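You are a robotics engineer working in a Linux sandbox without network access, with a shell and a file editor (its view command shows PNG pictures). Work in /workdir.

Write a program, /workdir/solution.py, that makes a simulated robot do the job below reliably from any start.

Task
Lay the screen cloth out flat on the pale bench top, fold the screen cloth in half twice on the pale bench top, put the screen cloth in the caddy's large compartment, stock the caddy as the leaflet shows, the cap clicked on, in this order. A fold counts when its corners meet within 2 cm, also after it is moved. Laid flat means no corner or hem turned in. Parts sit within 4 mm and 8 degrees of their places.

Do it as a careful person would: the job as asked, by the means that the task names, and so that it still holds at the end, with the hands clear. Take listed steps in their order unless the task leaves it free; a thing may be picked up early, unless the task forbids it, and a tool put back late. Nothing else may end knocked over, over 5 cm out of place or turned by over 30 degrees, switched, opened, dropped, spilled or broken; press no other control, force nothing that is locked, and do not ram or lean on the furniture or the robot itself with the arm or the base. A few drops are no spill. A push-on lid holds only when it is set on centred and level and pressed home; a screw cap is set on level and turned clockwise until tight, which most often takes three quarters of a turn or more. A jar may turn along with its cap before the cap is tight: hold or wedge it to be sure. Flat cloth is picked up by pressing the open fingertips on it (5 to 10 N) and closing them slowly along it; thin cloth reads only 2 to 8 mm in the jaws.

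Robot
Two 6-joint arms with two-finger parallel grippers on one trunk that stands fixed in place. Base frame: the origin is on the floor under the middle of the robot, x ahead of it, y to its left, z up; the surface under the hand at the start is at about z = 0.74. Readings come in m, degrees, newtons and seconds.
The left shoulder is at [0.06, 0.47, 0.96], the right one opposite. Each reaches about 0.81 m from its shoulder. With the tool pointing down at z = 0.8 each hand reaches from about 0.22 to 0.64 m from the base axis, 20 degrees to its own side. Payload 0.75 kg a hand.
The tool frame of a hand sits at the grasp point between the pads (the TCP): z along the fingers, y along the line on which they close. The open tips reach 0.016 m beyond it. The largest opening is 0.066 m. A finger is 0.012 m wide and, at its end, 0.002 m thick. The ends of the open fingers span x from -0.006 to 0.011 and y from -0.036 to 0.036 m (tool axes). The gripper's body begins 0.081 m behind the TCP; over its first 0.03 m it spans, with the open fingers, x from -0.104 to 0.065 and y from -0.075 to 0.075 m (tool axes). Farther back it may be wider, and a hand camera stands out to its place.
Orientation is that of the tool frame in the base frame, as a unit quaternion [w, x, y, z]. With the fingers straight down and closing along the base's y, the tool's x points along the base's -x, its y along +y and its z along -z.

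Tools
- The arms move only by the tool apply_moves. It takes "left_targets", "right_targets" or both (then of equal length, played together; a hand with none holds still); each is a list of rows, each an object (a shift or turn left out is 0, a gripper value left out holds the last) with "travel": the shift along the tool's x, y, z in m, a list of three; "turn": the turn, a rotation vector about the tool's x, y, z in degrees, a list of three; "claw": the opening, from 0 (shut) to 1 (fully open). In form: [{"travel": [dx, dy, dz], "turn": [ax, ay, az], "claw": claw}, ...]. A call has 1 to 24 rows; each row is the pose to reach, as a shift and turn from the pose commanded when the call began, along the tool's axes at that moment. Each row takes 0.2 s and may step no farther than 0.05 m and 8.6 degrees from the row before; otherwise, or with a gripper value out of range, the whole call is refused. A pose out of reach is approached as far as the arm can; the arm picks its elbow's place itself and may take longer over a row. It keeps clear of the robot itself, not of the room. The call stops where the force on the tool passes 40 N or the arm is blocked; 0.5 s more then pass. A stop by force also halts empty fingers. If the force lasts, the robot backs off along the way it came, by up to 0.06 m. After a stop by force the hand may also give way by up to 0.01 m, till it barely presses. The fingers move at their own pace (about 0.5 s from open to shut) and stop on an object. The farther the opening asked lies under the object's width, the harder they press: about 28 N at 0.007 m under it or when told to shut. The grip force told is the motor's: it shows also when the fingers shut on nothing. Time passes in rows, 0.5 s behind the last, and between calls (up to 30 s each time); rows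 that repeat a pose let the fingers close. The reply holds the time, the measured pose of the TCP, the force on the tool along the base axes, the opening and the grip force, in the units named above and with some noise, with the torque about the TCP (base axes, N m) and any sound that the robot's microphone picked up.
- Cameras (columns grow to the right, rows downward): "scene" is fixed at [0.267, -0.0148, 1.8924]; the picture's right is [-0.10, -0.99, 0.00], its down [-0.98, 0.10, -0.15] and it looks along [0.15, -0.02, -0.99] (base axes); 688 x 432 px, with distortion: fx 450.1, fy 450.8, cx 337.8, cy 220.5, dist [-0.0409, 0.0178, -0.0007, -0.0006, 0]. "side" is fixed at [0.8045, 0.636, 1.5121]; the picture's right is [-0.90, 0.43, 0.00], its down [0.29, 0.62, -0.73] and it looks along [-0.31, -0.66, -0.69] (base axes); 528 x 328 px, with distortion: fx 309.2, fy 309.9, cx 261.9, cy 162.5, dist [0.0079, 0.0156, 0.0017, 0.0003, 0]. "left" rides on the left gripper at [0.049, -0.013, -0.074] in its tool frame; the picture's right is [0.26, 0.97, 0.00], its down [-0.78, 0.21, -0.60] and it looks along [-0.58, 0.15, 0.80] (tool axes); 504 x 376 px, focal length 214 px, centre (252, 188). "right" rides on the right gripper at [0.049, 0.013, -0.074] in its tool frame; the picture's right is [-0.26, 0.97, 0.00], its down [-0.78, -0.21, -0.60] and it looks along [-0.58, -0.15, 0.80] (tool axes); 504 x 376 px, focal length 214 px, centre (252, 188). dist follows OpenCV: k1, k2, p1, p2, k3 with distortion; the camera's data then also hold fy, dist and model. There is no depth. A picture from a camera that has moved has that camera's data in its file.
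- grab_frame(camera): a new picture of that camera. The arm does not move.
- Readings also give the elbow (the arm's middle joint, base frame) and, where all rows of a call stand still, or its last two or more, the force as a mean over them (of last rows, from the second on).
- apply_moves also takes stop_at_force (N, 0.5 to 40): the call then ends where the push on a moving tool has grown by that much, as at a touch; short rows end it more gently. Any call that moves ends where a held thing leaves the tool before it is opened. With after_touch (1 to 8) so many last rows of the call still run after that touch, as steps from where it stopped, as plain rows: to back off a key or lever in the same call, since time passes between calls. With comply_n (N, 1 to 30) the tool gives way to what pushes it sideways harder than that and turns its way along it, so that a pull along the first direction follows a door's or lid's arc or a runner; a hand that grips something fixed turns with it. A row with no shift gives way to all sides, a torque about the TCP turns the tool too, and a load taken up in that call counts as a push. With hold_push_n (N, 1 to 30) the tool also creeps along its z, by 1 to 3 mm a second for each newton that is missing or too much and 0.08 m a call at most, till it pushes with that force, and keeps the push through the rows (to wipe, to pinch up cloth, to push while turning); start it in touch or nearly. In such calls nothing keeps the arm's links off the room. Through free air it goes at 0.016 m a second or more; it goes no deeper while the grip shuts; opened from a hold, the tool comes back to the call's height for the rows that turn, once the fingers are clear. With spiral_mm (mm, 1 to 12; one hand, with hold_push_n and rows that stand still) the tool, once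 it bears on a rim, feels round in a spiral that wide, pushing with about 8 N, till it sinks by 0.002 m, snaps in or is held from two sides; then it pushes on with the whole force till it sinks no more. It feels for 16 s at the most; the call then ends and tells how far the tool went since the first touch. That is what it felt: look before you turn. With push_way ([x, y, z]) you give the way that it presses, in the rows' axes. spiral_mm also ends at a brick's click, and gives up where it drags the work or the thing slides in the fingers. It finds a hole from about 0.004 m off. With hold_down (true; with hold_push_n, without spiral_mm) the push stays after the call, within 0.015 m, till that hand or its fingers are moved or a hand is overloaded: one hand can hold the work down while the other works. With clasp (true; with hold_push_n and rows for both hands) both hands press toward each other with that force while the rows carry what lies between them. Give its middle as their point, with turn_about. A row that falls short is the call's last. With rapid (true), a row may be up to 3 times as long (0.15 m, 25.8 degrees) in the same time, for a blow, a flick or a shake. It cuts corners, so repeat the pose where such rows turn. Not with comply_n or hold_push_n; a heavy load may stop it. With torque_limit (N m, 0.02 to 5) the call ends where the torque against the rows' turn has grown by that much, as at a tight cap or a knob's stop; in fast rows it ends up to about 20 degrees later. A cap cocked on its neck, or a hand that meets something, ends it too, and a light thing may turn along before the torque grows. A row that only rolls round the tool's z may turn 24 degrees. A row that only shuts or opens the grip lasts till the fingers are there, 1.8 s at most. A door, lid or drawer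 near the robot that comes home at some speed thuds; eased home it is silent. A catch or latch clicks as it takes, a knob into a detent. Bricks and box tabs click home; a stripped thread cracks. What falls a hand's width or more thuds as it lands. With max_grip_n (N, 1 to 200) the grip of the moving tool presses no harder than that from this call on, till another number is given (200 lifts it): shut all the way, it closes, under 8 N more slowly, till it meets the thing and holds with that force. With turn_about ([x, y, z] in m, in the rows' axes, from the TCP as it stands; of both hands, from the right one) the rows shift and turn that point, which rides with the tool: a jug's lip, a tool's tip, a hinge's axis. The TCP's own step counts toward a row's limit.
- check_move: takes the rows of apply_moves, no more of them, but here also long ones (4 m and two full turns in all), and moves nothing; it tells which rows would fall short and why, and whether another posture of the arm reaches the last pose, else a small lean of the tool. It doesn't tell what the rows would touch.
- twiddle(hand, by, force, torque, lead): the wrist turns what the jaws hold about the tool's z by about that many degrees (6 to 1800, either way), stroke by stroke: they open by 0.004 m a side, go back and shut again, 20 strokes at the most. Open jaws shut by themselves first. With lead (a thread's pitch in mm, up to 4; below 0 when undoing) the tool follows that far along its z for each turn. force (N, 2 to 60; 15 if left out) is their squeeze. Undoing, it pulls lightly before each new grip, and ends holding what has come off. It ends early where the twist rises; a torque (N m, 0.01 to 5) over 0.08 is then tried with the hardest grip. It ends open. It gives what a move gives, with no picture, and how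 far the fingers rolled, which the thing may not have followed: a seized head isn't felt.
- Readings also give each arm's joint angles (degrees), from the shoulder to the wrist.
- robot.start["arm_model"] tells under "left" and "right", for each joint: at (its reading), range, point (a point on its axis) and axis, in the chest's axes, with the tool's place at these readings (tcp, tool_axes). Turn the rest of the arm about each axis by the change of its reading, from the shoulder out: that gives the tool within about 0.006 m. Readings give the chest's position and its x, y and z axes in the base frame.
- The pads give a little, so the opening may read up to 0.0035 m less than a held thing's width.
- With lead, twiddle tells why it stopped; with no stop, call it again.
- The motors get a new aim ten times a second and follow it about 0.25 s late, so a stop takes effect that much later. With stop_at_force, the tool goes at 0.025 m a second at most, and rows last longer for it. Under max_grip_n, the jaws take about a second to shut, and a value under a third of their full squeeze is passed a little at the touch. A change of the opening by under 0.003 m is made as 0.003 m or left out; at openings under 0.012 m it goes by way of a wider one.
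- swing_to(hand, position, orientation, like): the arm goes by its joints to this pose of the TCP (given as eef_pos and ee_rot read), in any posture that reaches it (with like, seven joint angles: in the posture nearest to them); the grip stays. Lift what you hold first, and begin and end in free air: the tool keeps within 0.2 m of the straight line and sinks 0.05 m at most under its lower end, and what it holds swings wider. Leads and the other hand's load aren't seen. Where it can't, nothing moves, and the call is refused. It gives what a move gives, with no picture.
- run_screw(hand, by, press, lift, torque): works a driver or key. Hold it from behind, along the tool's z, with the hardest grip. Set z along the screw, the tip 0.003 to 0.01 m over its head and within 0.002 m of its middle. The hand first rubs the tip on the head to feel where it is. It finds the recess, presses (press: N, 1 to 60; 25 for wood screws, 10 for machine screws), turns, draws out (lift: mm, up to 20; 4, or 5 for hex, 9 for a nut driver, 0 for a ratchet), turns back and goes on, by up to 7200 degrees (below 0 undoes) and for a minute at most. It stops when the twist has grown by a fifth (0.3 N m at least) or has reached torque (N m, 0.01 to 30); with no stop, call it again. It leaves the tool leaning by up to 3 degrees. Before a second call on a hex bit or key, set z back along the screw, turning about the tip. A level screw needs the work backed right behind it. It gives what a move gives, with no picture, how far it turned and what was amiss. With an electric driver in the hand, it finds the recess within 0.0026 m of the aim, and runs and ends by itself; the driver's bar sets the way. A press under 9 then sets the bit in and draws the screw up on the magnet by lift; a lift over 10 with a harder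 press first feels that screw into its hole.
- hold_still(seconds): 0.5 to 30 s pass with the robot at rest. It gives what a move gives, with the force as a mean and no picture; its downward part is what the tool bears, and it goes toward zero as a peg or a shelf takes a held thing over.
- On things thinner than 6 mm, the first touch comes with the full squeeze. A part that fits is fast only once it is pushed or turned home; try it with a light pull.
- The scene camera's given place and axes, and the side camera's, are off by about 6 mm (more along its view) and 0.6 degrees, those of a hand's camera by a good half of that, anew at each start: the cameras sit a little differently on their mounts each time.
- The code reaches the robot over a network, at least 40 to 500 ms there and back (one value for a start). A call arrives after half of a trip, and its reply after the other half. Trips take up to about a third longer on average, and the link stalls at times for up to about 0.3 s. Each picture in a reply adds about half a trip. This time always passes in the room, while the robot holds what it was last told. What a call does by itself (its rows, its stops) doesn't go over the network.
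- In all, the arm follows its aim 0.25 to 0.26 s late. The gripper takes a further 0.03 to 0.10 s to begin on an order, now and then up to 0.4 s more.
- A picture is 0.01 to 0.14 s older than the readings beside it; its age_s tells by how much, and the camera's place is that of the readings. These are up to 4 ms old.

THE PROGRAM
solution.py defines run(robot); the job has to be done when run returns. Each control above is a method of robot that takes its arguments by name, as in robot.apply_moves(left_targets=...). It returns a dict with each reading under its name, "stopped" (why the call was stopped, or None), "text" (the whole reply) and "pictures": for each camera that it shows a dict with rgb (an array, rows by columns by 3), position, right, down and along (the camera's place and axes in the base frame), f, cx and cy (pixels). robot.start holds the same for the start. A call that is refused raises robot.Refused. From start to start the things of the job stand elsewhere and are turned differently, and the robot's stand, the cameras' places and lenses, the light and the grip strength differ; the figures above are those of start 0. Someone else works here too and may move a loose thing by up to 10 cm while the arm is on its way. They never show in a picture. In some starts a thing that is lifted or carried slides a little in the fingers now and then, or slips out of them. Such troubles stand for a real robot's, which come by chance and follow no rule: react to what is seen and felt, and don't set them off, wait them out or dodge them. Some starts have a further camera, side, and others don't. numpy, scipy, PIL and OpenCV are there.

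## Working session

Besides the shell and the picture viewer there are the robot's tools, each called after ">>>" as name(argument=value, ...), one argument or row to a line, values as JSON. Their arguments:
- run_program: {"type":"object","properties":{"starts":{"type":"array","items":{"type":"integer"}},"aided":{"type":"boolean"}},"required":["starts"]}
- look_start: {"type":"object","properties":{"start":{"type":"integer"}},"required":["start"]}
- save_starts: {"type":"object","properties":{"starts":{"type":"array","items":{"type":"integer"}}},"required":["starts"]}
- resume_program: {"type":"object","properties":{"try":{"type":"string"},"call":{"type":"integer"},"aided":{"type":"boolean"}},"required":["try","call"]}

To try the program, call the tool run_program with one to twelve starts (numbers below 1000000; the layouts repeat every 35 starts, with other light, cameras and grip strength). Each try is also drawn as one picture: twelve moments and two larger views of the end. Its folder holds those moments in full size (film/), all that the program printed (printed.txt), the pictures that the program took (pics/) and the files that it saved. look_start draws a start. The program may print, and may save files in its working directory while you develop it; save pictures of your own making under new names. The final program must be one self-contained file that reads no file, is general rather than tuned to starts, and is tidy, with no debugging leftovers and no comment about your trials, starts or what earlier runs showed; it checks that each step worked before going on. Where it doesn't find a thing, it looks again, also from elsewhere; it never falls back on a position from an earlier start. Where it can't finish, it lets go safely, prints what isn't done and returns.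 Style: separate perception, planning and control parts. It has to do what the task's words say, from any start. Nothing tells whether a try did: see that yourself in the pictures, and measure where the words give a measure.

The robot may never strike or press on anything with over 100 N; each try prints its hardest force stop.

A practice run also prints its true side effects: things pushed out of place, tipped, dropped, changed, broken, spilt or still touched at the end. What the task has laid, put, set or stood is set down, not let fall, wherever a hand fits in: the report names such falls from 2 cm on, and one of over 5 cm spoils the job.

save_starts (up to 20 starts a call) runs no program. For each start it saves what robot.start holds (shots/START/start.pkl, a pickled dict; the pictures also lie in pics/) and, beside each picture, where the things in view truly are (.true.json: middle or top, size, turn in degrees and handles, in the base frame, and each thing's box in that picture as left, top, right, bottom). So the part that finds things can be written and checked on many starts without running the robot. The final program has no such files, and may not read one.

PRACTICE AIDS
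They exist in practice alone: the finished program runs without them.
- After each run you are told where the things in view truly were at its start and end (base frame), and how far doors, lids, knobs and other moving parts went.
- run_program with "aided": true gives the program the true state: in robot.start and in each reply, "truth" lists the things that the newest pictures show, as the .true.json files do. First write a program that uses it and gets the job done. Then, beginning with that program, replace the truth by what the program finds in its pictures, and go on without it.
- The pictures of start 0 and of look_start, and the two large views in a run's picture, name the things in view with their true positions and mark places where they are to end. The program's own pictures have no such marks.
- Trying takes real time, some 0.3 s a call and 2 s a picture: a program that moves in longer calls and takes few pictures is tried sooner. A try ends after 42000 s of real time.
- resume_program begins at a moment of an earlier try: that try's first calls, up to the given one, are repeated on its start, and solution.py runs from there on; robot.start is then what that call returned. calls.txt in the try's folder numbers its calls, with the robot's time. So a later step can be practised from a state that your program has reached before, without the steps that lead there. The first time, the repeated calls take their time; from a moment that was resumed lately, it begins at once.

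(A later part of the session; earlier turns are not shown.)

```bash
cd /workdir/dev; cat > a63.py <<'E'
from a23 import *
for run in sys.argv[1:]:
  for d in sorted(glob.glob('/workdir/runs/%s_start*'%run)):
    last=None
    for l in open(d+'/log.txt'):
        if m:=re.search(r'\] f(\d+) area',l): last=int(m[1])
        if 'DID deep' in l or 'DID Flip' in l or 'DID shallow' in l:
            b,V,D=loadc(glob.glob(d+'/c*_f%d.pkl'%last)[0]); o=b.cloth
            if o.share<0.93: continue
            F=o.full_corners(); T=D['truth']['screen cloth']; C=np.array(T['own_corners'])
            print(d[23:],last,l.split()[3],'%.2f'%o.share,'sides',lib.mm(length(F-np.roll(F,1,0))),'miss',lib.mm(-o.depth(F)),'bulge',lib.mm(o.sides()[1].max()),'FLAT' if lies_flat(o) else '', 'room',lib.mm(room_at(b,o.points).min()),lies_flat(o) and bool(plan_first_fold(ERR,b)),T['lies_open'],lib.mm(C[:,2]-.74))
E
python3 a63.py 104
```

```text
108 34 Flip 0.97 sides [288, 287, 291, 283] miss [12, 6, 15, 0] bulge 16  room 36 False 0.96 [6, 1, 1, 1]
108 43 Flip 0.97 sides [285, 286, 288, 288] miss [1, 14, 3, 4] bulge 17  room 20 False 0.97 [1, 13, 3, 5]
108 52 Flip 0.97 sides [286, 288, 291, 280] miss [11, 5, 15, 1] bulge 19  room 29 False 0.96 [9, 1, 4, 1]
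109 45 Flip 0.97 sides [293, 292, 277, 292] miss [7, 16, 1, 4] bulge 16  room 33 False 0.98 [6, 24, 9, 1]
122 24 Flip 0.97 sides [287, 294, 288, 290] miss [12, 7, 3, 3] bulge 15  room 18 False 0.96 [1, 1, 1, 4]
122 33 Flip 0.99 sides [301, 289, 295, 294] miss [15, 0, 17, 4] bulge 13  room 24 False 0.99 [3, 15, 1, 1]
124 36 Flip 0.99 sides [298, 278, 290, 298] miss [4, -1, 3, 11] bulge 8  room 23 False 0.99 [1, 1, 1, 1]
125 8 deep 0.99 sides [293, 290, 293, 290] miss [3, 2, 7, 1] bulge 6 FLAT room 0 True 0.99 [6, 5, 2, 2]
125 32 Flip 0.97 sides [290, 290, 294, 282] miss [3, 5, 13, 7] bulge 9  room 21 False 0.98 [4, 8, 1, 5]
125 40 deep 0.94 sides [291, 284, 296, 256] miss [2, 7, 5, 5] bulge 17  room 29 False 0.95 [5, 1, 5, 2]
130 9 deep 0.97 sides [279, 283, 292, 292] miss [-2, 4, 6, 3] bulge 7 FLAT room -1 True 0.96 [13, 2, 5, 1]
130 17 Flip 0.99 sides [295, 291, 294, 294] miss [3, 3, 21, 4] bulge 21  room 36 False 0.99 [2, 1, 5, 1]
131 40 deep 0.98 sides [287, 270, 294, 291] miss [2, 3, 3, 5] bulge 9  room 27 False 0.98 [1, 1, 6, 4]
131 51 Flip 0.95 sides [283, 283, 295, 281] miss [2, 5, 6, 12] bulge 10  room 31 False 0.95 [7, 3, 5, 1]
132 19 deep 0.97 sides [275, 279, 290, 291] miss [-4, 4, 4, 4] bulge 8  room 19 False 0.98 [8, 1, 1, 8]
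138 53 deep 0.97 sides [297, 287, 297, 257] miss [4, 6, 1, 2] bulge 14  room 18 False 0.96 [1, 1, 1, 5]
138 59 Flip 0.98 sides [297, 291, 295, 265] miss [3, 4, 2, 1] bulge 12  room 26 False 0.97 [5, 4, 2, 8]
75 23 deep 0.97 sides [283, 291, 274, 289] miss [4, 3, 1, 5] bulge 15  room 5 False 0.97 [7, 1, 8, 1]
75 29 Flip 0.97 sides [294, 288, 297, 279] miss [9, 4, 6, 5] bulge 11  room 22 False 0.97 [12, 1, 6, 1]
75 36 deep 0.98 sides [291, 287, 295, 278] miss [12, 6, 4, 2] bulge 11  room 33 False 0.98 [1, 10, 1, 4]
75 43 Flip 0.98 sides [291, 287, 295, 283] miss [11, 5, 4, 4] bulge 12  room 33 False 0.98 [1, 10, 1, 4]
```

```bash
cd /workdir; cat src/50_control.py; ls runs/104_start{124,108,130}/st*; cat dev/x3.py; cat dev/t24.py; cat dev/dry.py | head -80
```

```text
# ======================================================================================
# Control: soft arms that follow true poses
# ======================================================================================

ROW_TIME, ROWS_PER_CALL = 0.2, 24
ROW_SHIFT, ROW_TURN = 0.048, 8.2


def quaternion(axes):
    x, y, z, w = Rotation.from_matrix(axes).as_quat()
    return [float(w), float(x), float(y), float(z)]


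def eased(count):
    """Shares of a way after each of count rows, with a soft start and stop."""
    t = np.arange(1, count + 1) / count
    return t - 0.6 * np.sin(2 * np.pi * t) / (2 * np.pi)


def rows_needed(start, goal, speed):
    turn = np.degrees(length(turn_vector(start.axes.T @ goal.axes)))
    return int(np.ceil(1.6 * max(length(goal.place - start.place) / (speed * ROW_TIME), turn / 7.0, 0.6)))


def straight(start, goal, speed=0.15, count=None):
    """Poses that take the fingertips along a straight line."""
    turn = turn_vector(start.axes.T @ goal.axes)
    return [Pose.with_tip(start.tip + t * (goal.tip - start.tip), start.axes @ turn_matrix(t * turn))
            for t in eased(count or rows_needed(start, goal, speed))]


def around(side, start, goal, speed=0.2):
    """Poses that take the hand round its shoulder, never twisting the wrist past its stop."""
    def coordinates(pose):
        reach = pose.place - SHOULDER[side]
        axes = rot_z(-heading(reach)) @ pose.axes
        axis = np.cross(-UP, axes[:, 2])
        lean = unit(axis) * np.arctan2(length(axis), -axes[2, 2])
        twist = heading((turn_matrix(-lean) @ axes @ FINGERS_DOWN)[:, 0])
        return np.r_[heading(reach), length(reach[:2]), reach[2], twist, lean]

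    def pose_at(c):
        return Pose(SHOULDER[side] + at_height(c[1] * direction(c[0]), c[2]),
                    rot_z(c[0]) @ turn_matrix(c[4:]) @ rot_z(c[3]) @ FINGERS_DOWN)

    first, change = coordinates(start), coordinates(goal) - coordinates(start)
    fine = [pose_at(first + t * change) for t in np.linspace(0, 1, 9)]
    count = int(np.ceil(sum(rows_needed(a, b, speed) - 0.5 for a, b in zip(fine, fine[1:]))))
    return [pose_at(first + t * change) for t in eased(count)]


class Arm:
    """One arm: its errors, where it was told to be, and where the motors say it is."""

    def __init__(self, side):
        self.side, self.errors = side, ArmErrors(side)
        self.joints = self.command = self.aim = None
        self.way, self.trim = np.ones(6), np.zeros(6)
        self.width = self.opening = FULL_OPENING
        self.force, self.in_step, self.misses = np.zeros(3), False, 0

    def update(self, reply):
        w, x, y, z = reply[self.side + "_ee_rot"]
        read = Pose(np.array(reply[self.side + "_eef_pos"]), Rotation.from_quat([x, y, z, w]).as_matrix())
        self.joints, self.width = inverse(self.side, read), reply[self.side + "_gripper_width"]
        self.force = np.array(reply.get(self.side + "_mean force", reply[self.side + "_contact_force"]))

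    @property
    def pose(self):
        return self.errors.true_pose(self.joints)

    @property
    def goal(self):
        return self.errors.true_pose(self.aim)

    @property
    def held_up(self):
        """By how much something keeps the fingertips above their goal."""
        return self.pose.tip[2] - self.goal.tip[2]

    def lag(self):
        """By how much each joint stays off its command, from weight and from friction."""
        shoulder, elbow, wrist = gravity_levers(self.aim)
        sag = np.array([0, 3.0 * shoulder, 1.6 * elbow, 0, 1.2 * wrist, 0])
        friction = np.array([0.13, 0.17 + 1.7 * shoulder, 0.45, 0.08, 0.2, 0.18])
        return sag - friction * self.way + self.trim

    def command_for(self, pose):
        """Take aim at a true pose and give the pose to command for it."""
        aim = self.errors.motor_angles(pose)
        self.way = np.clip(self.way + (aim - self.aim) / 0.08, -1, 1)
        self.aim = aim
        return forward(self.side, aim - self.lag())

    def lost_command(self):
        """After a stop, the commanded pose is the measured one."""
        self.aim, self.way, self.in_step = self.joints.copy(), np.zeros(6), False
        self.command = forward(self.side, self.aim)


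class Rig:
    """The robot: moves in true poses, and pictures with true camera poses."""

    def __init__(self, robot):
        self.robot, self.arms = robot, {side: Arm(side) for side in SIDES}
        self.scene_pose, self.reply, self.heard = None, None, ""
        self.take(robot.start)
        for arm in self.arms.values():
            arm.lost_command()

    def take(self, reply):
        self.reply, self.heard = reply, self.heard + str(reply.get("heard") or "")
        for arm in self.arms.values():
            arm.update(reply)
        return reply

    @property
    def errors(self):
        return {side: arm.errors for side, arm in self.arms.items()}

    def swing(self, side, pose):
        """Go to a pose through free air; this also makes the commanded pose known exactly."""
        arm = self.arms[side]
        for short in (0.0, 0.01, 0.03):
            arm.trim, arm.in_step = np.zeros(6), True
            arm.command = arm.command_for(pose.shifted(short * unit(SHOULDER[side] - pose.place)))
            try:
                if self.take(self.robot.swing_to(hand=side, position=arm.command.place.tolist(),
                                                 orientation=quaternion(arm.command.axes)))["stopped"]:
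                    arm.lost_command()
                return
            except self.robot.Refused:
                log('REFUSED swing', side, traceback.format_exc()[-300:])  #D
                arm.lost_command()
        raise Mishap(f"the {side} arm cannot get to its pose")

    def play(self, paths, openings=None, **options):
        """Follow a list of true poses with each hand named; openings gives widths, one or one a row."""
        openings = openings or {}
        count = max([len(path) for path in paths.values()] + [np.size(widths) for widths in openings.values()])
        padded = lambda items: list(items) + [items[-1]] * (count - len(items))
        sides = [side for side in SIDES if side in paths or side in openings]
        commands = {side: [self.arms[side].command_for(pose) for pose in padded(paths[side])] if side in paths
                    else [self.arms[side].command] * count for side in sides}
        widths = {side: padded(np.atleast_1d(openings[side])) for side in openings}
        steps, last = [], {side: self.arms[side].command for side in sides}
        for i in range(count):
            pieces = max(self.pieces(last[side], commands[side][i]) for side in sides)
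            for k in range(1, pieces + 1):
                steps.append({side: (self.between(last[side], commands[side][i], k / pieces),
                                     widths[side][i] if side in widths else None) for side in sides})
            last = {side: commands[side][i] for side in sides}
        size = int(np.ceil(len(steps) / np.ceil(len(steps) / ROWS_PER_CALL)))
        for first in range(0, len(steps), size):
            chunk = steps[first:first + size]
            rows = {side + "_targets": [self.row(self.arms[side], *step[side]) for step in chunk] for side in sides}
            reply = self.take(self.robot.apply_moves(**rows, **options))
            for side in sides:
                self.arms[side].command, width = chunk[-1][side]
                if width is not None:
                    self.arms[side].opening = width
                if reply["stopped"]:
                    self.arms[side].lost_command()
            if reply["stopped"]:
                break
        return reply

    @staticmethod
    def pieces(start, goal):
        turn = np.degrees(length(turn_vector(start.axes.T @ goal.axes)))
        return int(max(length(goal.place - start.place) / ROW_SHIFT, turn / ROW_TURN)) + 1

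    @staticmethod
    def between(start, goal, share):
        return Pose(start.place + share * (goal.place - start.place),
                    start.axes @ turn_matrix(share * turn_vector(start.axes.T @ goal.axes)))

    @staticmethod
    def row(arm, pose, width):
        row = {"travel": arm.command.local(pose.place).tolist(),
               "turn": np.degrees(turn_vector(arm.command.axes.T @ pose.axes)).tolist()}
        if width is not None:
            row["claw"] = float(np.clip(width / FULL_OPENING, 0, 1))
        return row

    def move(self, side, *poses, speed=0.15, opening=None, **options):
        """Go straight through the poses, one after the other."""
        stations = [self.arms[side].goal, *poses]
        path = [pose for a, b in zip(stations, stations[1:]) for pose in straight(a, b, speed)]
        return self.play({side: path}, None if opening is None else {side: opening}, **options)

    def glide(self, goals, speed=0.15, openings=None, **options):
        """Take each hand named straight to its goal, all in the same time."""
        count = max(rows_needed(self.arms[side].goal, goal, speed) for side, goal in goals.items())
        return self.play({side: straight(self.arms[side].goal, goal, count=count) for side, goal in goals.items()},
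                         openings, **options)

    def travel(self, goals, speed=0.25, openings=None):
        """Take each hand named round its shoulder to its goal, clear of the other arm."""
        paths = transit({side: arm.goal for side, arm in self.arms.items()}, goals, speed)
        if paths is None:
            for side in SIDES:
                self.play({side: around(side, self.arms[side].goal, stowed(side), speed)})
            paths = transit({side: arm.goal for side, arm in self.arms.items()}, goals, speed)
        if paths is None:
            raise Mishap("the arms are in each other's way")
        return self.play(paths, openings)

    def resume(self, side):
        """After a stop or a move that fell short, make the commanded pose known again."""
        self.swing(side, self.arms[side].pose.shifted(UP * 0.01))

    def withdraw(self, side):
        """Draw the hand back along its fingers to a safe height."""
        arm = self.arms[side]
        if arm.pose.tip[2] < SAFE_Z - 0.018:
            self.move(side, drawn_back(arm.goal))
        if not arm.in_step or length(arm.pose.tip - arm.goal.tip) > 0.006:
            self.resume(side)
            if arm.pose.tip[2] < SAFE_Z - 0.018:
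                self.move(side, drawn_back(arm.goal))

    def stow(self, *sides):
        for side in sides:
            self.withdraw(side)
        away = [side for side in sides if length(self.arms[side].goal.place - stowed(side).place) > 0.02]
        if away:
            self.travel({side: stowed(side) for side in away}, speed=0.3)

    def fetch(self, side, pose, opening):
        """Bring one empty hand to a pose in free air, with the other out of the way."""
        self.stow(*(other for other in SIDES if other != side))
        self.withdraw(side)
        self.travel({side: pose}, openings={side: opening})
        self.withdraw(side)

    def settle(self, side, tolerance=0.001, tries=3):
        """Trim the command until the hand is at its goal, unless it is so far off that something must be in its way."""
        arm = self.arms[side]
        for _ in range(tries):
            if not tolerance < length(arm.pose.tip - arm.goal.tip) < 0.009:
                break
            error = arm.aim - arm.joints
            turned = (error * arm.way < 0) & (abs(error) > 0.1)
            arm.trim -= np.where(turned, 0.0, error * (abs(error) > 0.03))
            arm.way = np.where(turned, np.sign(error), arm.way)
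            self.play({side: [arm.goal] * 2})

    def ease_down(self, side, pose):
        """Come down to a pose in free air by small steps, trimming the command after each."""
        arm = self.arms[side]
        for height in (0.007, 0.0035, 0.0):
            self.play({side: straight(arm.goal, pose.shifted(UP * height), speed=0.04) + [pose.shifted(UP * height)]})
            arm.trim -= np.clip(0.8 * (arm.aim - arm.joints), -0.4, 0.4)

    def grip(self, openings, rows=3, **options):
        """Take the fingers of each hand named to a width, evenly over some rows."""
        widths = {side: np.linspace(self.arms[side].width, width, rows + 1)[1:] for side, width in openings.items()}
        return self.play({}, widths, **options)

    def look(self, camera, frames=1):
        pictures = [self.robot.grab_frame(camera=camera)["pictures"][camera] for _ in range(frames)]
        view = View({**pictures[-1], "rgb": np.mean([picture["rgb"] for picture in pictures], axis=0, dtype=np.float32)})
        if camera in SIDES:
            axes = view.pose.axes @ CAMERA_AXES[camera].T
            view.joints = inverse(camera, Pose(view.pose.place - axes @ CAMERA_PLACE[camera], axes))
            arm = self.arms[camera]
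            view.pose, view.hidden = arm.errors.camera_pose(view.joints), finger_mask(view, arm.errors.camera_on_hand(), arm.width)
        elif self.scene_pose is not None:
            view.pose = self.scene_pose
        return view
runs/104_start108/st1_211.pkl
runs/104_start108/st2_229.pkl
runs/104_start108/st3_254.pkl
runs/104_start108/st4_288.pkl
runs/104_start108/st5_299.pkl
runs/104_start124/st1_216.pkl
runs/104_start124/st1_720.pkl
runs/104_start124/st2_233.pkl
runs/104_start124/st2_736.pkl
runs/104_start124/st3_258.pkl
runs/104_start124/st3_761.pkl
runs/104_start124/st4_810.pkl
runs/104_start124/st5_821.pkl
runs/104_start130/st1_533.pkl
runs/104_start130/st2_549.pkl
runs/104_start130/st3_573.pkl
runs/104_start130/st4_592.pkl
runs/104_start130/st5_603.pkl
ORD=[None]; REF=[None]
def setup(bench):
    closed,inw=bench.cloth.side_facing(bench.fold_faces); REF[0]=(closed,inw); rt=direction(heading(inw)-90)
    C=tc(); r=np.argsort(C[:,:2]@rt); R=sorted(r[2:],key=lambda i:C[i,2]); L=sorted(r[:2],key=lambda i:C[i,2]); ORD[0]=[R[1],R[0],L[0],L[1]]
def tr(tag):
    C=tc()[ORD[0]]*1000; rig=RIG[0]; m,n=REF[0]; I=lambda a:np.round(a).astype(int)
    log('TR',tag,'u',I((C[:,:2]-1000*m)@direction(heading(n)-90)),'v',I((C[:,:2]-1000*m)@n),'z',I(C[:,2]-740),'max %.0f xy %.0f'%(length(C[:,None]-C[None]).max(),length((C[:,None]-C[None])[...,:2]).max()),'top',TRUTH['screen cloth']['top_z'],'w',[a.width for a in rig.arms.values()])
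def see(rig,tag,cams=('side',)):
    for c in cams:
        try: shot(rig.look(c),tag+'_'+c)
        except rig.robot.Refused: shot(rig.look('scene'),tag+'_scene')
    tr(tag)
def drag_to(rig,bench,place,way,stations):
    real=bench.compartment; bench.compartment=lambda:replace(real(),middle=np.array(place),yaw=way+90)
    draw_by_spine(rig,bench,stations); bench.compartment=real; bench.fold_faces=direction(way); look_at_cloth(rig,bench); layers(bench,ORD[0])
FILM+=['scoop','stroke']
def run(robot):
    rig=begin(robot,'084_start43/st2_255.pkl'); USE_TRUTH[0]=True
    global FOLDED_RISE,FOUR_LAYERS
    FOLDED_RISE=0.003; FOUR_LAYERS=0.001
    try:
        bench=Bench(rig.look('scene',2)); bench.fold_faces=rig.extra['faces']; setup(bench); tr('start')
        fold_again(rig,bench); look_at_cloth(rig,bench); layers(bench,ORD[0]); draw_by_spine(rig,bench,UP_TO_CADDY); look_at_cloth(rig,bench); layers(bench,ORD[0]); log(lies_folded(bench.cloth,2)); lay_corner(rig,bench,direction(45),0.003,1)
    except Exception: log(traceback.format_exc())
    put_down_anyhow(rig,bench); look_at_cloth(rig,bench); layers(bench,ORD[0]); log(lies_folded(bench.cloth,2))
    log('real',time.time()-T0)
def mid_hook(bench): layers(bench,ORD[0])
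# kinematic stand-in for catching bugs: imports /workdir/solution.py
import sys,os,importlib.util,numpy as np
os.makedirs('/tmp/dry',exist_ok=True); os.chdir('/tmp/dry'); open('log.txt','w').close()
sp=importlib.util.spec_from_file_location('S','/workdir/solution.py'); S=importlib.util.module_from_spec(sp); sys.modules['S']=S; sp.loader.exec_module(S)
class Fake:
    class Refused(Exception): pass
    def __init__(s):
        s.p={k:S.stowed(k) for k in S.SIDES}; s.w={k:0.066 for k in S.SIDES}; s.t=0; s.C=[[0.28,0.03,0.741],[0.574,0.03,0.741],[0.574,-0.264,0.741],[0.28,-0.264,0.741]]; s.start=s.r()
    def r(s):
        d=dict(t=s.t,stopped=None,text='',truth=[dict(name='screen cloth',own_corners=s.C,top_z=0.75,lies_open=1)])
        for k in S.SIDES:
            p=S.forward(k,S.RIG[0].arms[k].aim) if S.RIG[0] and S.RIG[0].robot._r is s else s.p[k]
            d.update({k+'_eef_pos':p.place.tolist(),k+'_ee_rot':S.quaternion(p.axes),k+'_gripper_width':max(s.w[k],0.0032),k+'_contact_force':[0,0,0]})
        return d
    def apply_moves(s,**kw):
        for k in S.SIDES:
            rows=kw.get(k+'_targets')
            if rows:
                assert len(rows)<=24; n=len(rows)
                for r in rows: s.w[k]=r.get('claw',s.w[k]/0.066)*0.066
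        s.t+=0.2*n+0.9; return s.r()
    def swing_to(s,**kw): s.t+=1.5; return s.r()
    def hold_still(s,seconds): s.t+=seconds; return s.r()
    def grab_frame(s,camera):
        p=S.stowed('left'); a=p.axes@S.CAMERA_AXES['left']
        return {**s.r(),'pictures':{camera:dict(rgb=np.zeros((376,504,3),np.uint8),position=p.place,right=a[:,0],down=a[:,1],along=a[:,2],f=214,cx=252,cy=188)}}
def bench_at(dx=0,dy=0):
    b=S.Bench.__new__(S.Bench); b.corner=np.array([0.25+dx,0.48+dy]); b.tray=S.replace(S.TRAY,middle=np.array([0.33+dx,0.18+dy])); b.caddy=S.replace(S.CADDY,middle=np.array([0.5+dx,-0.435+dy])); b.cloth=None
    b.loose={S.BRUSH:S.resting(S.BRUSH,b.tray.middle,0.744)}; b.seated=[]; b.berth=0.045; b.failed={p:[] for p in S.PARTS}; b.fold_faces=None; return b
def rect(m,way,l,w): return S.Outline(np.array(m)+np.array([[l/2,w/2],[-l/2,w/2],[-l/2,-w/2],[l/2,-w/2]])@S.rot_z(way)[:2,:2].T)
_cf=S.Arm.command_for
def cf(a,pose):
    r=S.reach_left(a.errors,pose)
    if not r>=0: S.log('OUT OF REACH',a.side,S.mm(pose.tip),r)
    return _cf(a,pose)
S.Arm.command_for=cf
def make():
    S.RIG[0]=None; rig=S.begin(Fake()); rig.scene_pose=S.stowed('left')
    for a in rig.arms.values(): a.in_step=True
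    return rig
```

```bash
cd /workdir/dev; python3 - <<'E'
from ed import *
sub('src/63_cloth_jobs.py',
("""            if not (pointed and rise > FLAT_RISE + 0.0015 * strokes or lack > 0.0175 and not strokes) or not stroke_corner(rig, bench, corner):
                break
""","""            stands = rise > FLAT_RISE + 0.0015 * strokes + 0.003 * (not pointed)
            if not (stands or lack > 0.0175 and not strokes) or not stroke_corner(rig, bench, corner):
                break
"""),
("""        if bench.cloth.share > 0.9 and not lies_clear(bench) and (slide""","""        if bench.cloth.share > 0.9 and not lies_clear(bench, 0.002) and (slide"""),
("""def lies_clear(bench):
    return room_at(bench, bench.cloth.points).min() > 0.001
""","""def lies_clear(bench, margin=-0.002):
    return room_at(bench, bench.cloth.points).min() > margin
"""),
("""            self.near_misses, self.leeway = 2, min(self.leeway + CURL / 4, CURL)
""","""            self.near_misses, self.leeway = 2, min(self.leeway + CURL / 4, CURL)

    def note_mishap(self, arms):
        self.mishaps = self.mishaps % 6 + 1
        if self.mishaps > 1:
            self.last_held = np.vstack([self.last_held, *(arm.pose.tip[:2] for arm in [arm for arm in arms if arm.misses] or arms)])
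"""),
("""    mishaps: int = 0
""","""    mishaps: int = 0            # in a row; after four of them one hand tries it alone for a while
"""),
("""    held, turn_over = progress.last_held, progress.near_misses == 2
    if grips := plan_deep_hold(rig.errors, bench, held, progress.mishaps):
""","""    held, tries, turn_over = progress.last_held, progress.mishaps, progress.near_misses == 2
    if tries < 4 and (grips := plan_deep_hold(rig.errors, bench, held, tries)):
"""),
("""    if grips := plan_two_hands(rig.errors, bench, held, 0.007 * (max(progress.stalls - 2, 0) % 4)):
""","""    if tries < 4 and (grips := plan_two_hands(rig.errors, bench, held, 0.007 * (max(progress.stalls - 2, 0) % 4) + 0.005 * tries)):
"""),
("plan_one_hand(rig.errors, bench, held, progress.mishaps)","plan_one_hand(rig.errors, bench, held, tries)"),
("""            progress.mishaps += 1
            if progress.mishaps > 2:
                progress.last_held = np.array([arm.pose.tip[:2] for arm in rig.arms.values()])
""","""            progress.note_mishap(rig.arms.values())
"""))
sub('src/33_plan_cloth.py',
("""        spot, square = tip_spot(cloth, tip, heading(along), 75), end + (0.013 + deeper / 3) * way + (0.023 + deeper) * inward
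""","""        spot = tip_spot(cloth, tip, heading(along), 75, 0.027 + deeper)
        square = end + (0.013 + deeper / 3) * way + (0.023 + deeper) * inward
"""),
("def tip_spot(cloth, tip, ridge, slack, inset=0.027):","def tip_spot(cloth, tip, ridge, slack, inset):"),
("held_before = len(last_held) and length(last_held - spot.place).min() < 0.04","held_before = (length(last_held - spot.place) < 0.04).sum()"))
sub('src/34_plan_folds.py',
("""        spots = [Spot(end + 0.014 * way, heading(along), 0, 0.04) for end, way in zip(ends, (along, -along))]
""","""        line = ends + FOLD_OFFSET * direction(heading(along) + 90)
        spots = [Spot(end + 0.014 * way, heading(along), 0, 0.04) for end, way in zip(line, (along, -along))]
"""),
("0.0012 * direction(yaw + 90)","FOLD_OFFSET * direction(yaw + 90)"),
("RIDGE_LIFT = 0.015 ","FOLD_OFFSET = 0.0015                          # of the grips from the middle: the half that comes to lie below falls short\nRIDGE_LIFT = 0.015 "),
("""        paths = [hand_path(errors, rows) for rows in (closing, filled_in([closing[-1], slanted(spine, 0.05, way, roll), *keys]))]
""","""        drawn = [slanted(closing[-1][:2] - out * inward, height, way, roll) for out, height in SETTING_OFF]
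        paths = [hand_path(errors, rows) for rows in (closing, [drawn[0], *filled_in([*drawn, *keys])])]
"""),
("SCOOP_WIDTHS = np.linspace(0.05, 0, 11)\n","SCOOP_WIDTHS = np.linspace(0.05, 0, 11)\nSETTING_OFF = [(0.026, 0.012), (0.04, 0.05)]  # how far the folded cloth is drawn at first, and how high\n"))
open('/workdir/src/34_plan_folds.py','a').write('''

def open_corner(bench):
    """Where the four corners of the twice folded cloth meet."""
    return bench.cloth.corner_towards(direction(heading(bench.fold_faces) + 135))[0]


def plan_brake(errors, bench, holding):
    """How the left hand can press on the folded cloth near its open corner, with the right one at a pose on its spine; or None."""
    corner = open_corner(bench)
    inward = unit(holding.tip[:2] - corner)
    return next((press for press in presses_at(errors, bench, corner + BRAKE_INSET * inward, inward, np.zeros(2))
                 if arms_apart({"left": press.above(0), "right": holding}) > 0.016
                 and transit({"left": stowed("left"), "right": holding}, {"left": press.hovering(errors)}, 0.25)), None)
BRAKE_INSET, BRAKE_DEPTH = 0.035, 0.005
''')
sub('src/51_cloth_skills.py',
('''def close_slowly(rig, grips):
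    """Shut the fingers over rows that all but stand still, so that they move at the rows' pace."""
''','''def holds_cloth(arm):
    return arm.opening < 0.01 and arm.width > CLOTH_HELD


def close_slowly(rig, grips, undo=False):
    """Shut the fingers, or open them again, over rows that all but stand still, so that they move at the rows' pace."""
'''),
("np.linspace(grip.opening, 0, rows + 1)[1:]","np.linspace(grip.opening, 0, rows + 1)[::-1 if undo else 1][1:]"),
("    rig.stow(*(side for side in SIDES if side not in grips))\n","    rig.stow(*(side for side in SIDES if side not in grips and not holds_cloth(rig.arms[side])))\n"),
('''def pinch(rig, grips, lift=0.035):
    """Press the open fingertips on the cloth, close them slowly, and lift a little.
''','''def pinch(rig, grips, lift=0.035, least=CLOTH_HELD, most=FULL_OPENING):
    """Press the open fingertips on the cloth, close them slowly, and lift a little, if they have caught the right amount.
'''),
("""arm.misses + 1 if arm.width < CLOTH_HELD else 0
    if any(arm.misses for arm in arms):
        lift_off(rig, grips, lift, LET_GO)
""","""0 if least <= arm.width <= most else arm.misses + 1
    if any(arm.misses for arm in arms):
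        close_slowly(rig, grips, undo=True)
        lift_off(rig, grips)
"""),
("""    close_slowly(rig, {side: grip})
    check_hold(rig, SIDES)
""","""    close_slowly(rig, {side: grip})
    if rig.arms[side].width > BUNCHED + 0.001:
        log('REGRIP', rig.arms[side].width)  #D
        close_slowly(rig, {side: grip}, undo=True)
        film(rig, "ridge", [side])  #D
        rig.move(side, grip.above(0.007), speed=0.08)
        close_slowly(rig, {side: grip})
    check_hold(rig, SIDES)
"""),
("LET_GO = 0.032 ","BUNCHED = 0.0062                  # more than this, and the layers do not lie side by side\nLET_GO = 0.032 "),
("if rig.arms[side].opening < 0.01 and rig.arms[side].width > CLOTH_HELD]","if holds_cloth(rig.arms[side])]"),
("def stretch(rig, key, twists):",'''def draw_braked(rig, press, pose):
    """Draw the folded cloth to a pose while the left hand presses on it, so that no layer is left slack."""
    come_down(rig, {"left": press})
    bear_down(rig, ["left"], BRAKE_DEPTH)
    film(rig, "brake", ["left", "side"])  #D
    rig.move("right", pose, speed=0.03)
    log('braked', {s: (a.width, mm(a.goal.tip[:2]), mm(a.pose.tip - a.goal.tip), a.force.round().tolist()) for s, a in rig.arms.items()})  #D
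    film(rig, "brake", ["left", "side"])  #D
    lift_off(rig, ["left"], opening=LET_GO)
    rig.stow("left")


def stretch(rig, key, twists):'''))
sub('src/64_fold_jobs.py',
("""    pinch(rig, {"left": first}, RIDGE_LIFT)
""","""    pinch(rig, {"left": first}, RIDGE_LIFT, *((FOUR_LAYERS + 0.0002, BUNCHED) if rig.arms["left"].misses < 2 else ()))
"""),
("def draw_by_spine(rig, bench, stations):","def draw_by_spine(rig, bench, stations, braked=False):"),
("""    follow(rig, {"right": path})
""","""    if braked and (press := plan_brake(rig.errors["left"], bench, closing[-1])):
        draw_braked(rig, press, path[0])
    follow(rig, {"right": path})
"""),
("draw_by_spine(rig, bench, UP_TO_CADDY)","draw_by_spine(rig, bench, UP_TO_CADDY, braked=True)"))
E
sed -i 's/    lift_off(rig, \["left"\], opening=LET_GO)/    lift_off(rig, ["left"])/' ../src/51_cloth_skills.py; grep -n "lift_off" ../src/*.py
cat > t25.py <<'E'
FILM+=['brake']
CK=os.environ.get('CK') or '104_start124/st3_258.pkl'
def order_by_z(): return list(np.argsort(tc()[:,2]))
def run(robot):
    rig=begin(robot,CK)
    try:
        bench=Bench(rig.look('scene',2)); bench.fold_faces=rig.extra['faces']; ORD[0]=order_by_z(); layers(bench,ORD[0])
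        draw_by_spine(rig,bench,UP_TO_CADDY,True)
    except Exception: log(traceback.format_exc())
    put_down_anyhow(rig,bench); look_at_cloth(rig,bench); layers(bench,ORD[0]); log('lee',lee(bench.cloth))
    try: shot(rig.look('side'),'end')
    except rig.robot.Refused: pass
    log('real',time.time()-T0)
ORD=[None]
E
cat >> dbg.py <<'E'

def lee(o): return round(1000*next((l for l in np.arange(-0.009,0.03,0.0005) if lies_folded(o,2,l)),0.099),1)
E
cat > d25.py <<'E'
from dry import *
for dx,dy,m in [(0,0,(0.42,-0.04)),(0.05,-0.05,(0.455,-0.05)),(-0.05,0.1,(0.38,-0.03))]:
    rig=make(); b=bench_at(dx,dy); b.cloth=rect(m,-110,0.15,0.15); b.fold_faces=S.direction(-110); S.draw_by_spine(rig,b,S.UP_TO_CADDY,True)
    b.cloth=rect((0.464+dx,-0.16+dy),-90,0.15,0.15); b.fold_faces=S.direction(-90); S.draw_by_spine(rig,b,S.INTO_CADDY)
print(open('log.txt').read())
E
python3 build.py dbg.py t25.py; sed -i 's/^def make():/S.bear_down=lambda *a:None\ndef make():/' dry.py; python3 d25.py
```

```text
../src/51_cloth_skills.py:50:def lift_off(rig, sides, height=0.035, opening=None):
../src/51_cloth_skills.py:77:        lift_off(rig, grips)
../src/51_cloth_skills.py:79:    lift_off(rig, grips, lift)
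../src/51_cloth_skills.py:119:    lift_off(rig, ["left"])
../src/51_cloth_skills.py:146:    lift_off(rig, shifts)
../src/51_cloth_skills.py:155:    lift_off(rig, [side])
[0 t0] carry plan [394.3, -110.5] -110 45
[4 t14] hold [0.0032]
[9 t23] brake corners [[280, 30, 741], [574, 30, 741], [574, -264, 741], [280, -264, 741]] gaps [294, 416, 294, 294, 416, 294] open 1 top 0.75 
[10 t25] braked {'left': (0.0032, [473.5, -30.0], [-0.0, 0.0, 0.0], [0, 0, 0]), 'right': (0.0032, [393.7, -112.4], [0.0, 0.0, 0.0], [0, 0, 0])}
[12 t25] brake corners [[280, 30, 741], [574, 30, 741], [574, -264, 741], [280, -264, 741]] gaps [294, 416, 294, 294, 416, 294] open 1 top 0.75 
[19 t41] carry plan [464.0, -235.0] -90 40
[22 t49] hold [0.0032]
[0 t0] carry plan [429.3, -120.5] -110 45
[4 t14] hold [0.0032]
[9 t23] brake corners [[280, 30, 741], [574, 30, 741], [574, -264, 741], [280, -264, 741]] gaps [294, 416, 294, 294, 416, 294] open 1 top 0.75 
[10 t25] braked {'left': (0.0032, [508.5, -40.0], [0.0, 0.0, 0.0], [0, 0, 0]), 'right': (0.0032, [428.7, -122.4], [0.0, -0.0, -0.0], [0, 0, 0])}
[12 t25] brake corners [[280, 30, 741], [574, 30, 741], [574, -264, 741], [280, -264, 741]] gaps [294, 416, 294, 294, 416, 294] open 1 top 0.75 
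[19 t41] carry plan [514.0, -285.0] -90 40
[22 t50] hold [0.0032]
[0 t0] carry plan [354.3, -100.5] -110 35
[4 t14] hold [0.0032]
[9 t22] brake corners [[280, 30, 741], [574, 30, 741], [574, -264, 741], [280, -264, 741]] gaps [294, 416, 294, 294, 416, 294] open 1 top 0.75 
[10 t24] braked {'left': (0.0032, [433.5, -20.0], [0.0, -0.0, 0.0], [0, 0, 0]), 'right': (0.0032, [353.7, -102.4], [0.0, 0.0, 0.0], [0, 0, 0])}
[12 t24] brake corners [[280, 30, 741], [574, 30, 741], [574, -264, 741], [280, -264, 741]] gaps [294, 416, 294, 294, 416, 294] open 1 top 0.75 
[19 t40] carry plan [414.0, -135.0] -90 40
[22 t48] hold [0.0032]
```

>>> resume_program(
  try="104_start124",
  call=258,
  aided=true,
)

```text
start 124: the program ran to its end; ended at 591 s after 26 calls; force stops 0; side effects: none; picture: runs/105_start124/film.png
truly, at the start (base frame, m): screen cloth middle [0.438, 0.072, 0.758], its own corners [[0.557, 0.074, 0.752], [0.485, 0.112, 0.742], [0.398, 0.177, 0.741], [0.415, -0.048, 0.768]], 30% lying open; pale bench top top [0.645, -0.19, 0.74], turned 90.0 degrees; caddy's large compartment top [0.464, -0.485, 0.744], turned -90.0 degrees; screen cleaner middle [0.344, 0.313, 0.799], turned -1.0 degrees; dusting brush middle [0.33, 0.135, 0.8], turned -90.0 degrees; swab tube middle [0.478, 0.137, 0.785], turned 43.0 degrees; air bulb middle [0.485, 0.197, 0.801], turned -95.0 degrees; pump cap middle [0.517, 0.028, 0.755], turned 122.0 degrees; supplies tray middle [0.33, 0.13, 0.749], turned -90.0 degrees
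truly, at the end (base frame, m): screen cloth middle [0.457, -0.218, 0.744], its own corners [[0.522, -0.146, 0.741], [0.523, -0.146, 0.747], [0.513, -0.132, 0.745], [0.509, -0.135, 0.743]], 27% lying open; pale bench top top [0.645, -0.19, 0.74], turned 90.0 degrees; caddy's large compartment top [0.464, -0.485, 0.744], turned -90.0 degrees; screen cleaner middle [0.344, 0.313, 0.799], turned -1.0 degrees; dusting brush middle [0.33, 0.135, 0.8], turned -90.0 degrees; swab tube middle [0.49, 0.364, 0.785], turned 118.0 degrees; air bulb middle [0.485, 0.197, 0.801], turned -95.0 degrees; pump cap middle [0.57, 0.284, 0.755], turned -159.0 degrees; supplies tray middle [0.33, 0.13, 0.749], turned -90.0 degrees
```

```bash
cd /workdir/dev; cut -c1-260 ../runs/105_start124/log.txt; rm -f ../view/a.png; python3 z.py 3 '105_start124/*brake*.jpg' '105_start124/*end.jpg' '105_start124/c*.pkl'
```

```text
[260 t544] LAYERS u [143 155 159 140] v [63 51 55 65] z [1 3 5 7] max 21 top 0.768 share 1.07 [152.8, 162.8]
[260 t544] carry plan [427.4, -118.3] -113 45
[264 t558] hold [0.0045]
[269 t566] brake corners [[542, -7, 741], [543, -10, 747], [540, 10, 745], [535, 8, 743]] gaps [7, 18, 17, 20, 20, 6] open 0.27 top 0.767 
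[270 t568] braked {'left': (0.0, [514.3, -30.3], [0.3, -4.0, 5.1], [-4.0, 4.0, 2.0]), 'right': (0.0043, [426.7, -120.1], [-0.3, -0.6, -0.9], [4.0, 4.0, -4.0])}
[272 t568] brake corners [[531, -19, 741], [533, -19, 746], [528, -2, 745], [523, -4, 743]] gaps [5, 18, 17, 18, 18, 6] open 0.27 top 0.766 
[283 t589] f0 corners [[522, -146, 741], [523, -146, 747], [513, -132, 745], [509, -135, 743]] gaps [6, 17, 17, 17, 18, 5] open 0.27 top 0.766 
[283 t589] f0 area 0.268 sides [138.8, 141.5, 142.2, 158.2] bulge [4.6, 4.6, 3.5, 11.2] miss [14.4, 4.3, 5.6, 3.7] 
[283 t589] LAYERS u [146 158 161 146] v [66 54 58 67] z [1 3 5 7] max 18 top 0.766 share 1.07 [152.7, 163.0]
[283 t589] lee 4.5
[284 t589] real 753.3156006336212
```

View /workdir/view/a.png

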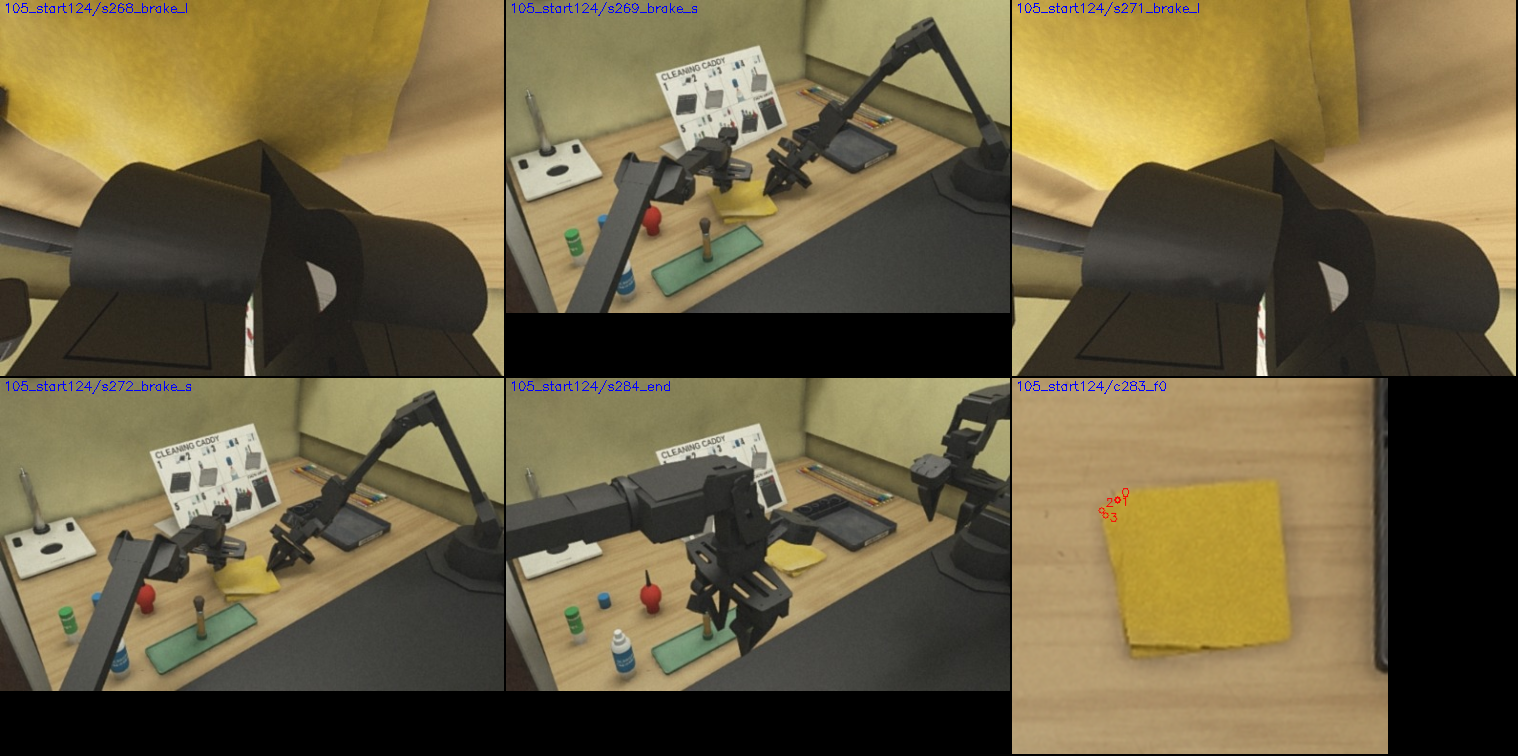

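```bash
cd /workdir/dev; sed -i 's/BRAKE_INSET, BRAKE_DEPTH = 0.035, 0.005/BRAKE_INSET, BRAKE_DEPTH = 0.035, 0.010/' ../src/34_plan_folds.py; sed -i 's/104_start124\/st3_258/104_start108\/st3_254/' t25.py; python3 build.py dbg.py t25.py
```

```text
(no output)
```

>>> resume_program(
  try="104_start108",
  call=254,
  aided=true,
)

```text
start 108: the program ran to its end; ended at 691 s after 27 calls; force stops 0; side effects: none; picture: runs/106_start108/film.png
truly, at the start (base frame, m): screen cloth middle [0.51, 0.218, 0.76], its own corners [[0.61, 0.237, 0.745], [0.56, 0.239, 0.741], [0.438, 0.306, 0.741], [0.532, 0.154, 0.764]], 25% lying open; pale bench top top [0.645, -0.09, 0.74], turned 90.0 degrees; caddy's large compartment top [0.464, -0.385, 0.744], turned -90.0 degrees; screen cleaner middle [0.33, 0.328, 0.803], turned -90.0 degrees; dusting brush middle [0.33, 0.235, 0.8], turned -90.0 degrees; swab tube middle [0.456, 0.14, 0.785], turned -113.0 degrees; air bulb middle [0.297, 0.411, 0.801], turned -24.0 degrees; pump cap middle [0.492, 0.33, 0.755], turned 81.0 degrees; supplies tray middle [0.33, 0.23, 0.749], turned -90.0 degrees; cleaning caddy middle [0.5, -0.385, 0.758], turned -90.0 degrees
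truly, at the end (base frame, m): screen cloth middle [0.454, -0.121, 0.744], its own corners [[0.499, -0.03, 0.747], [0.512, -0.04, 0.744], [0.514, -0.043, 0.743], [0.508, -0.042, 0.748]], 26% lying open; pale bench top top [0.645, -0.09, 0.74], turned 90.0 degrees; caddy's large compartment top [0.464, -0.385, 0.744], turned -90.0 degrees; screen cleaner middle [0.33, 0.328, 0.803], turned -90.0 degrees; dusting brush middle [0.33, 0.235, 0.8], turned -90.0 degrees; swab tube middle [0.464, 0.364, 0.785], turned -158.0 degrees; air bulb middle [0.297, 0.411, 0.801], turned -24.0 degrees; pump cap middle [0.487, 0.466, 0.755], turned 97.0 degrees; supplies tray middle [0.33, 0.23, 0.749], turned -90.0 degrees
```

```bash
cd /workdir/dev; cut -c1-260 ../runs/106_start108/log.txt
```

```text
[256 t632] LAYERS u [156 138 140 144] v [60 71 70 67] z [1 4 5 5] max 22 top 0.759 share 1.05 [154.2, 156.8]
[256 t632] carry plan [397.7, -104.0] -106 45
[260 t649] hold [0.004]
[264 t660] bear {'left': ([4.9, -2.9, 10.6], 5.1, [-6.0, 6.0, 9.0])}
[266 t660] brake corners [[507, 28, 742], [511, 10, 744], [512, 6, 743], [509, 14, 746]] gaps [19, 23, 15, 4, 5, 9] open 0.26 top 0.758 
[267 t663] braked {'left': (0.0, [471.2, -10.9], [0.5, -8.0, 11.0], [-4.0, 3.0, 8.0]), 'right': (0.004, [397.2, -105.9], [-0.0, 2.5, 1.1], [6.0, 6.0, -4.0])}
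[269 t663] brake corners [[499, 23, 753], [507, 5, 744], [508, 2, 743], [502, 8, 751]] gaps [22, 25, 15, 3, 9, 12] open 0.25 top 0.767 
[280 t688] f0 corners [[499, -30, 747], [512, -40, 744], [514, -43, 743], [508, -42, 748]] gaps [17, 20, 15, 4, 6, 8] open 0.26 top 0.758 
[280 t688] f0 area 0.253 sides [133.8, 144.1, 138.4, 151.3] bulge [3.8, 3.1, 4.6, 13.3] miss [12.6, 2.6, 1.9, 5.6] 
[280 t688] LAYERS u [157 142 145 144] v [67 79 78 73] z [7 3 4 8] max 20 top 0.758 share 1.01 [150.6, 158.3]
[280 t688] lee -2.5
[281 t688] real 1049.4966423511505
```

```bash
cd /workdir/dev; cat >> t25.py <<'E'
BRAKE_DEPTH=0.008
def draw_braked(rig, press, pose):
    come_down(rig, {"left": press})
    bear_down(rig, ["left"], BRAKE_DEPTH)
    film(rig, "brake", ["left"])
    g=rig.arms['right'].goal; w=unit(g.tip[:2]-press.place)
    for d in (0.025,0.045,0.07):
        rig.move("right", g.shifted(np.r_[d*w,0.005]), speed=0.04)
        log('braked', {s: (a.width, mm(a.goal.tip[:2]), mm(a.pose.tip - a.goal.tip), a.force.round().tolist()) for s, a in rig.arms.items()})
        film(rig, "brake", ["left"])
    lift_off(rig, ["left"])
    rig.stow("left")
def draw_by_spine(rig, bench, stations, braked=False):
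    closing, path = needed(plan_spine_draw(rig.errors["right"], bench, stations, rig.arms["right"].misses))
    scoop(rig, "right", closing)
    if braked and (press := plan_brake(rig.errors["left"], bench, closing[-1])):
        draw_braked(rig, press, path[0])
    slip_out(rig, ["right"])
    rig.move("right", rig.arms["right"].goal.shifted(UP * (SAFE_Z - rig.arms["right"].goal.tip[2])))
E
python3 build.py dbg.py t25.py
```

```text
(no output)
```

>>> resume_program(
  try="104_start108",
  call=254,
  aided=true,
)

```text
start 108: the program ran to its end; ended at 695 s after 29 calls; force stops 0; side effects: none; picture: runs/107_start108/film.png
truly, at the start (base frame, m): screen cloth middle [0.51, 0.218, 0.76], its own corners [[0.61, 0.237, 0.745], [0.56, 0.239, 0.741], [0.438, 0.306, 0.741], [0.532, 0.154, 0.764]], 25% lying open; pale bench top top [0.645, -0.09, 0.74], turned 90.0 degrees; caddy's large compartment top [0.464, -0.385, 0.744], turned -90.0 degrees; screen cleaner middle [0.33, 0.328, 0.803], turned -90.0 degrees; dusting brush middle [0.33, 0.235, 0.8], turned -90.0 degrees; swab tube middle [0.456, 0.14, 0.785], turned -113.0 degrees; air bulb middle [0.297, 0.411, 0.801], turned -24.0 degrees; pump cap middle [0.492, 0.33, 0.755], turned 81.0 degrees; supplies tray middle [0.33, 0.23, 0.749], turned -90.0 degrees; cleaning caddy middle [0.5, -0.385, 0.758], turned -90.0 degrees
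truly, at the end (base frame, m): screen cloth middle [0.38, -0.075, 0.744], its own corners [[0.465, -0.019, 0.741], [0.472, -0.034, 0.745], [0.472, -0.036, 0.744], [0.465, -0.033, 0.748]], 26% lying open; pale bench top top [0.645, -0.09, 0.74], turned 90.0 degrees; caddy's large compartment top [0.464, -0.385, 0.744], turned -90.0 degrees; screen cleaner middle [0.33, 0.328, 0.803], turned -90.0 degrees; dusting brush middle [0.33, 0.235, 0.8], turned -90.0 degrees; swab tube middle [0.464, 0.364, 0.785], turned -158.0 degrees; air bulb middle [0.297, 0.411, 0.801], turned -24.0 degrees; pump cap middle [0.487, 0.466, 0.755], turned 97.0 degrees; supplies tray middle [0.33, 0.23, 0.749], turned -90.0 degrees
```

```bash
cd /workdir/dev; cut -c1-260 ../runs/107_start108/log.txt;  rm -f ../view/a.png; python3 z.py 3 '107_start108/*brake*.jpg' '107_start108/*end.jpg' '107_start108/c*.pkl'
```

```text
[256 t632] LAYERS u [156 138 140 144] v [60 71 70 67] z [1 4 5 5] max 22 top 0.759 share 1.05 [154.2, 156.6]
[256 t632] carry plan [397.8, -104.0] -106 45
[260 t649] hold [0.0041]
[264 t660] bear {'left': ([4.9, -1.6, 8.8], 5.5, [-4.0, 5.0, 8.0])}
[265 t660] brake corners [[506, 30, 742], [510, 12, 744], [511, 8, 743], [507, 16, 746]] gaps [19, 23, 15, 4, 5, 9] open 0.27 top 0.758 
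[266 t662] braked {'left': (0.0, [471.2, -11.0], [-0.9, -7.3, 8.8], [-4.0, 3.0, 7.0]), 'right': (0.0041, [387.3, -99.1], [1.9, 1.0, 1.1], [6.0, 6.0, -5.0])}
[267 t662] brake corners [[498, 23, 751], [506, 4, 744], [506, 1, 743], [500, 9, 750]] gaps [22, 25, 14, 3, 10, 12] open 0.25 top 0.765 
[268 t665] braked {'left': (0.0, [471.2, -11.0], [-10.5, -15.6, 8.9], [-7.0, 1.0, 7.0]), 'right': (0.0041, [373.5, -113.6], [2.9, 2.9, 3.0], [8.0, 8.0, -6.0])}
[269 t665] brake corners [[486, 13, 752], [494, -7, 744], [495, -9, 743], [488, -1, 750]] gaps [23, 25, 14, 2, 10, 13] open 0.25 top 0.77 
[270 t667] braked {'left': (0.0, [471.2, -11.0], [-14.4, -19.7, 9.7], [-6.0, 1.0, 6.0]), 'right': (0.0041, [356.3, -131.7], [3.2, 2.8, 2.8], [7.0, 7.0, -4.0])}
[271 t667] brake corners [[474, -5, 745], [480, -25, 742], [480, -28, 741], [476, -19, 748]] gaps [21, 24, 14, 3, 9, 12] open 0.25 top 0.769 
[282 t691] f0 corners [[465, -19, 741], [472, -34, 745], [472, -36, 744], [465, -33, 748]] gaps [17, 19, 16, 2, 8, 9] open 0.26 top 0.76 
[282 t691] f0 area 0.246 sides [143.8, 136.3, 143.1, 137.2] bulge [4.0, 5.8, 12.5, 3.5] miss [0.5, 6.4, 2.1, 16.5] 
[282 t691] LAYERS u [149 134 136 136] v [85 95 95 88] z [1 4 5 8] max 19 top 0.76 share 0.99 [150.7, 160.2]
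[282 t691] lee 6.5
[283 t691] real 140.62664794921875
```

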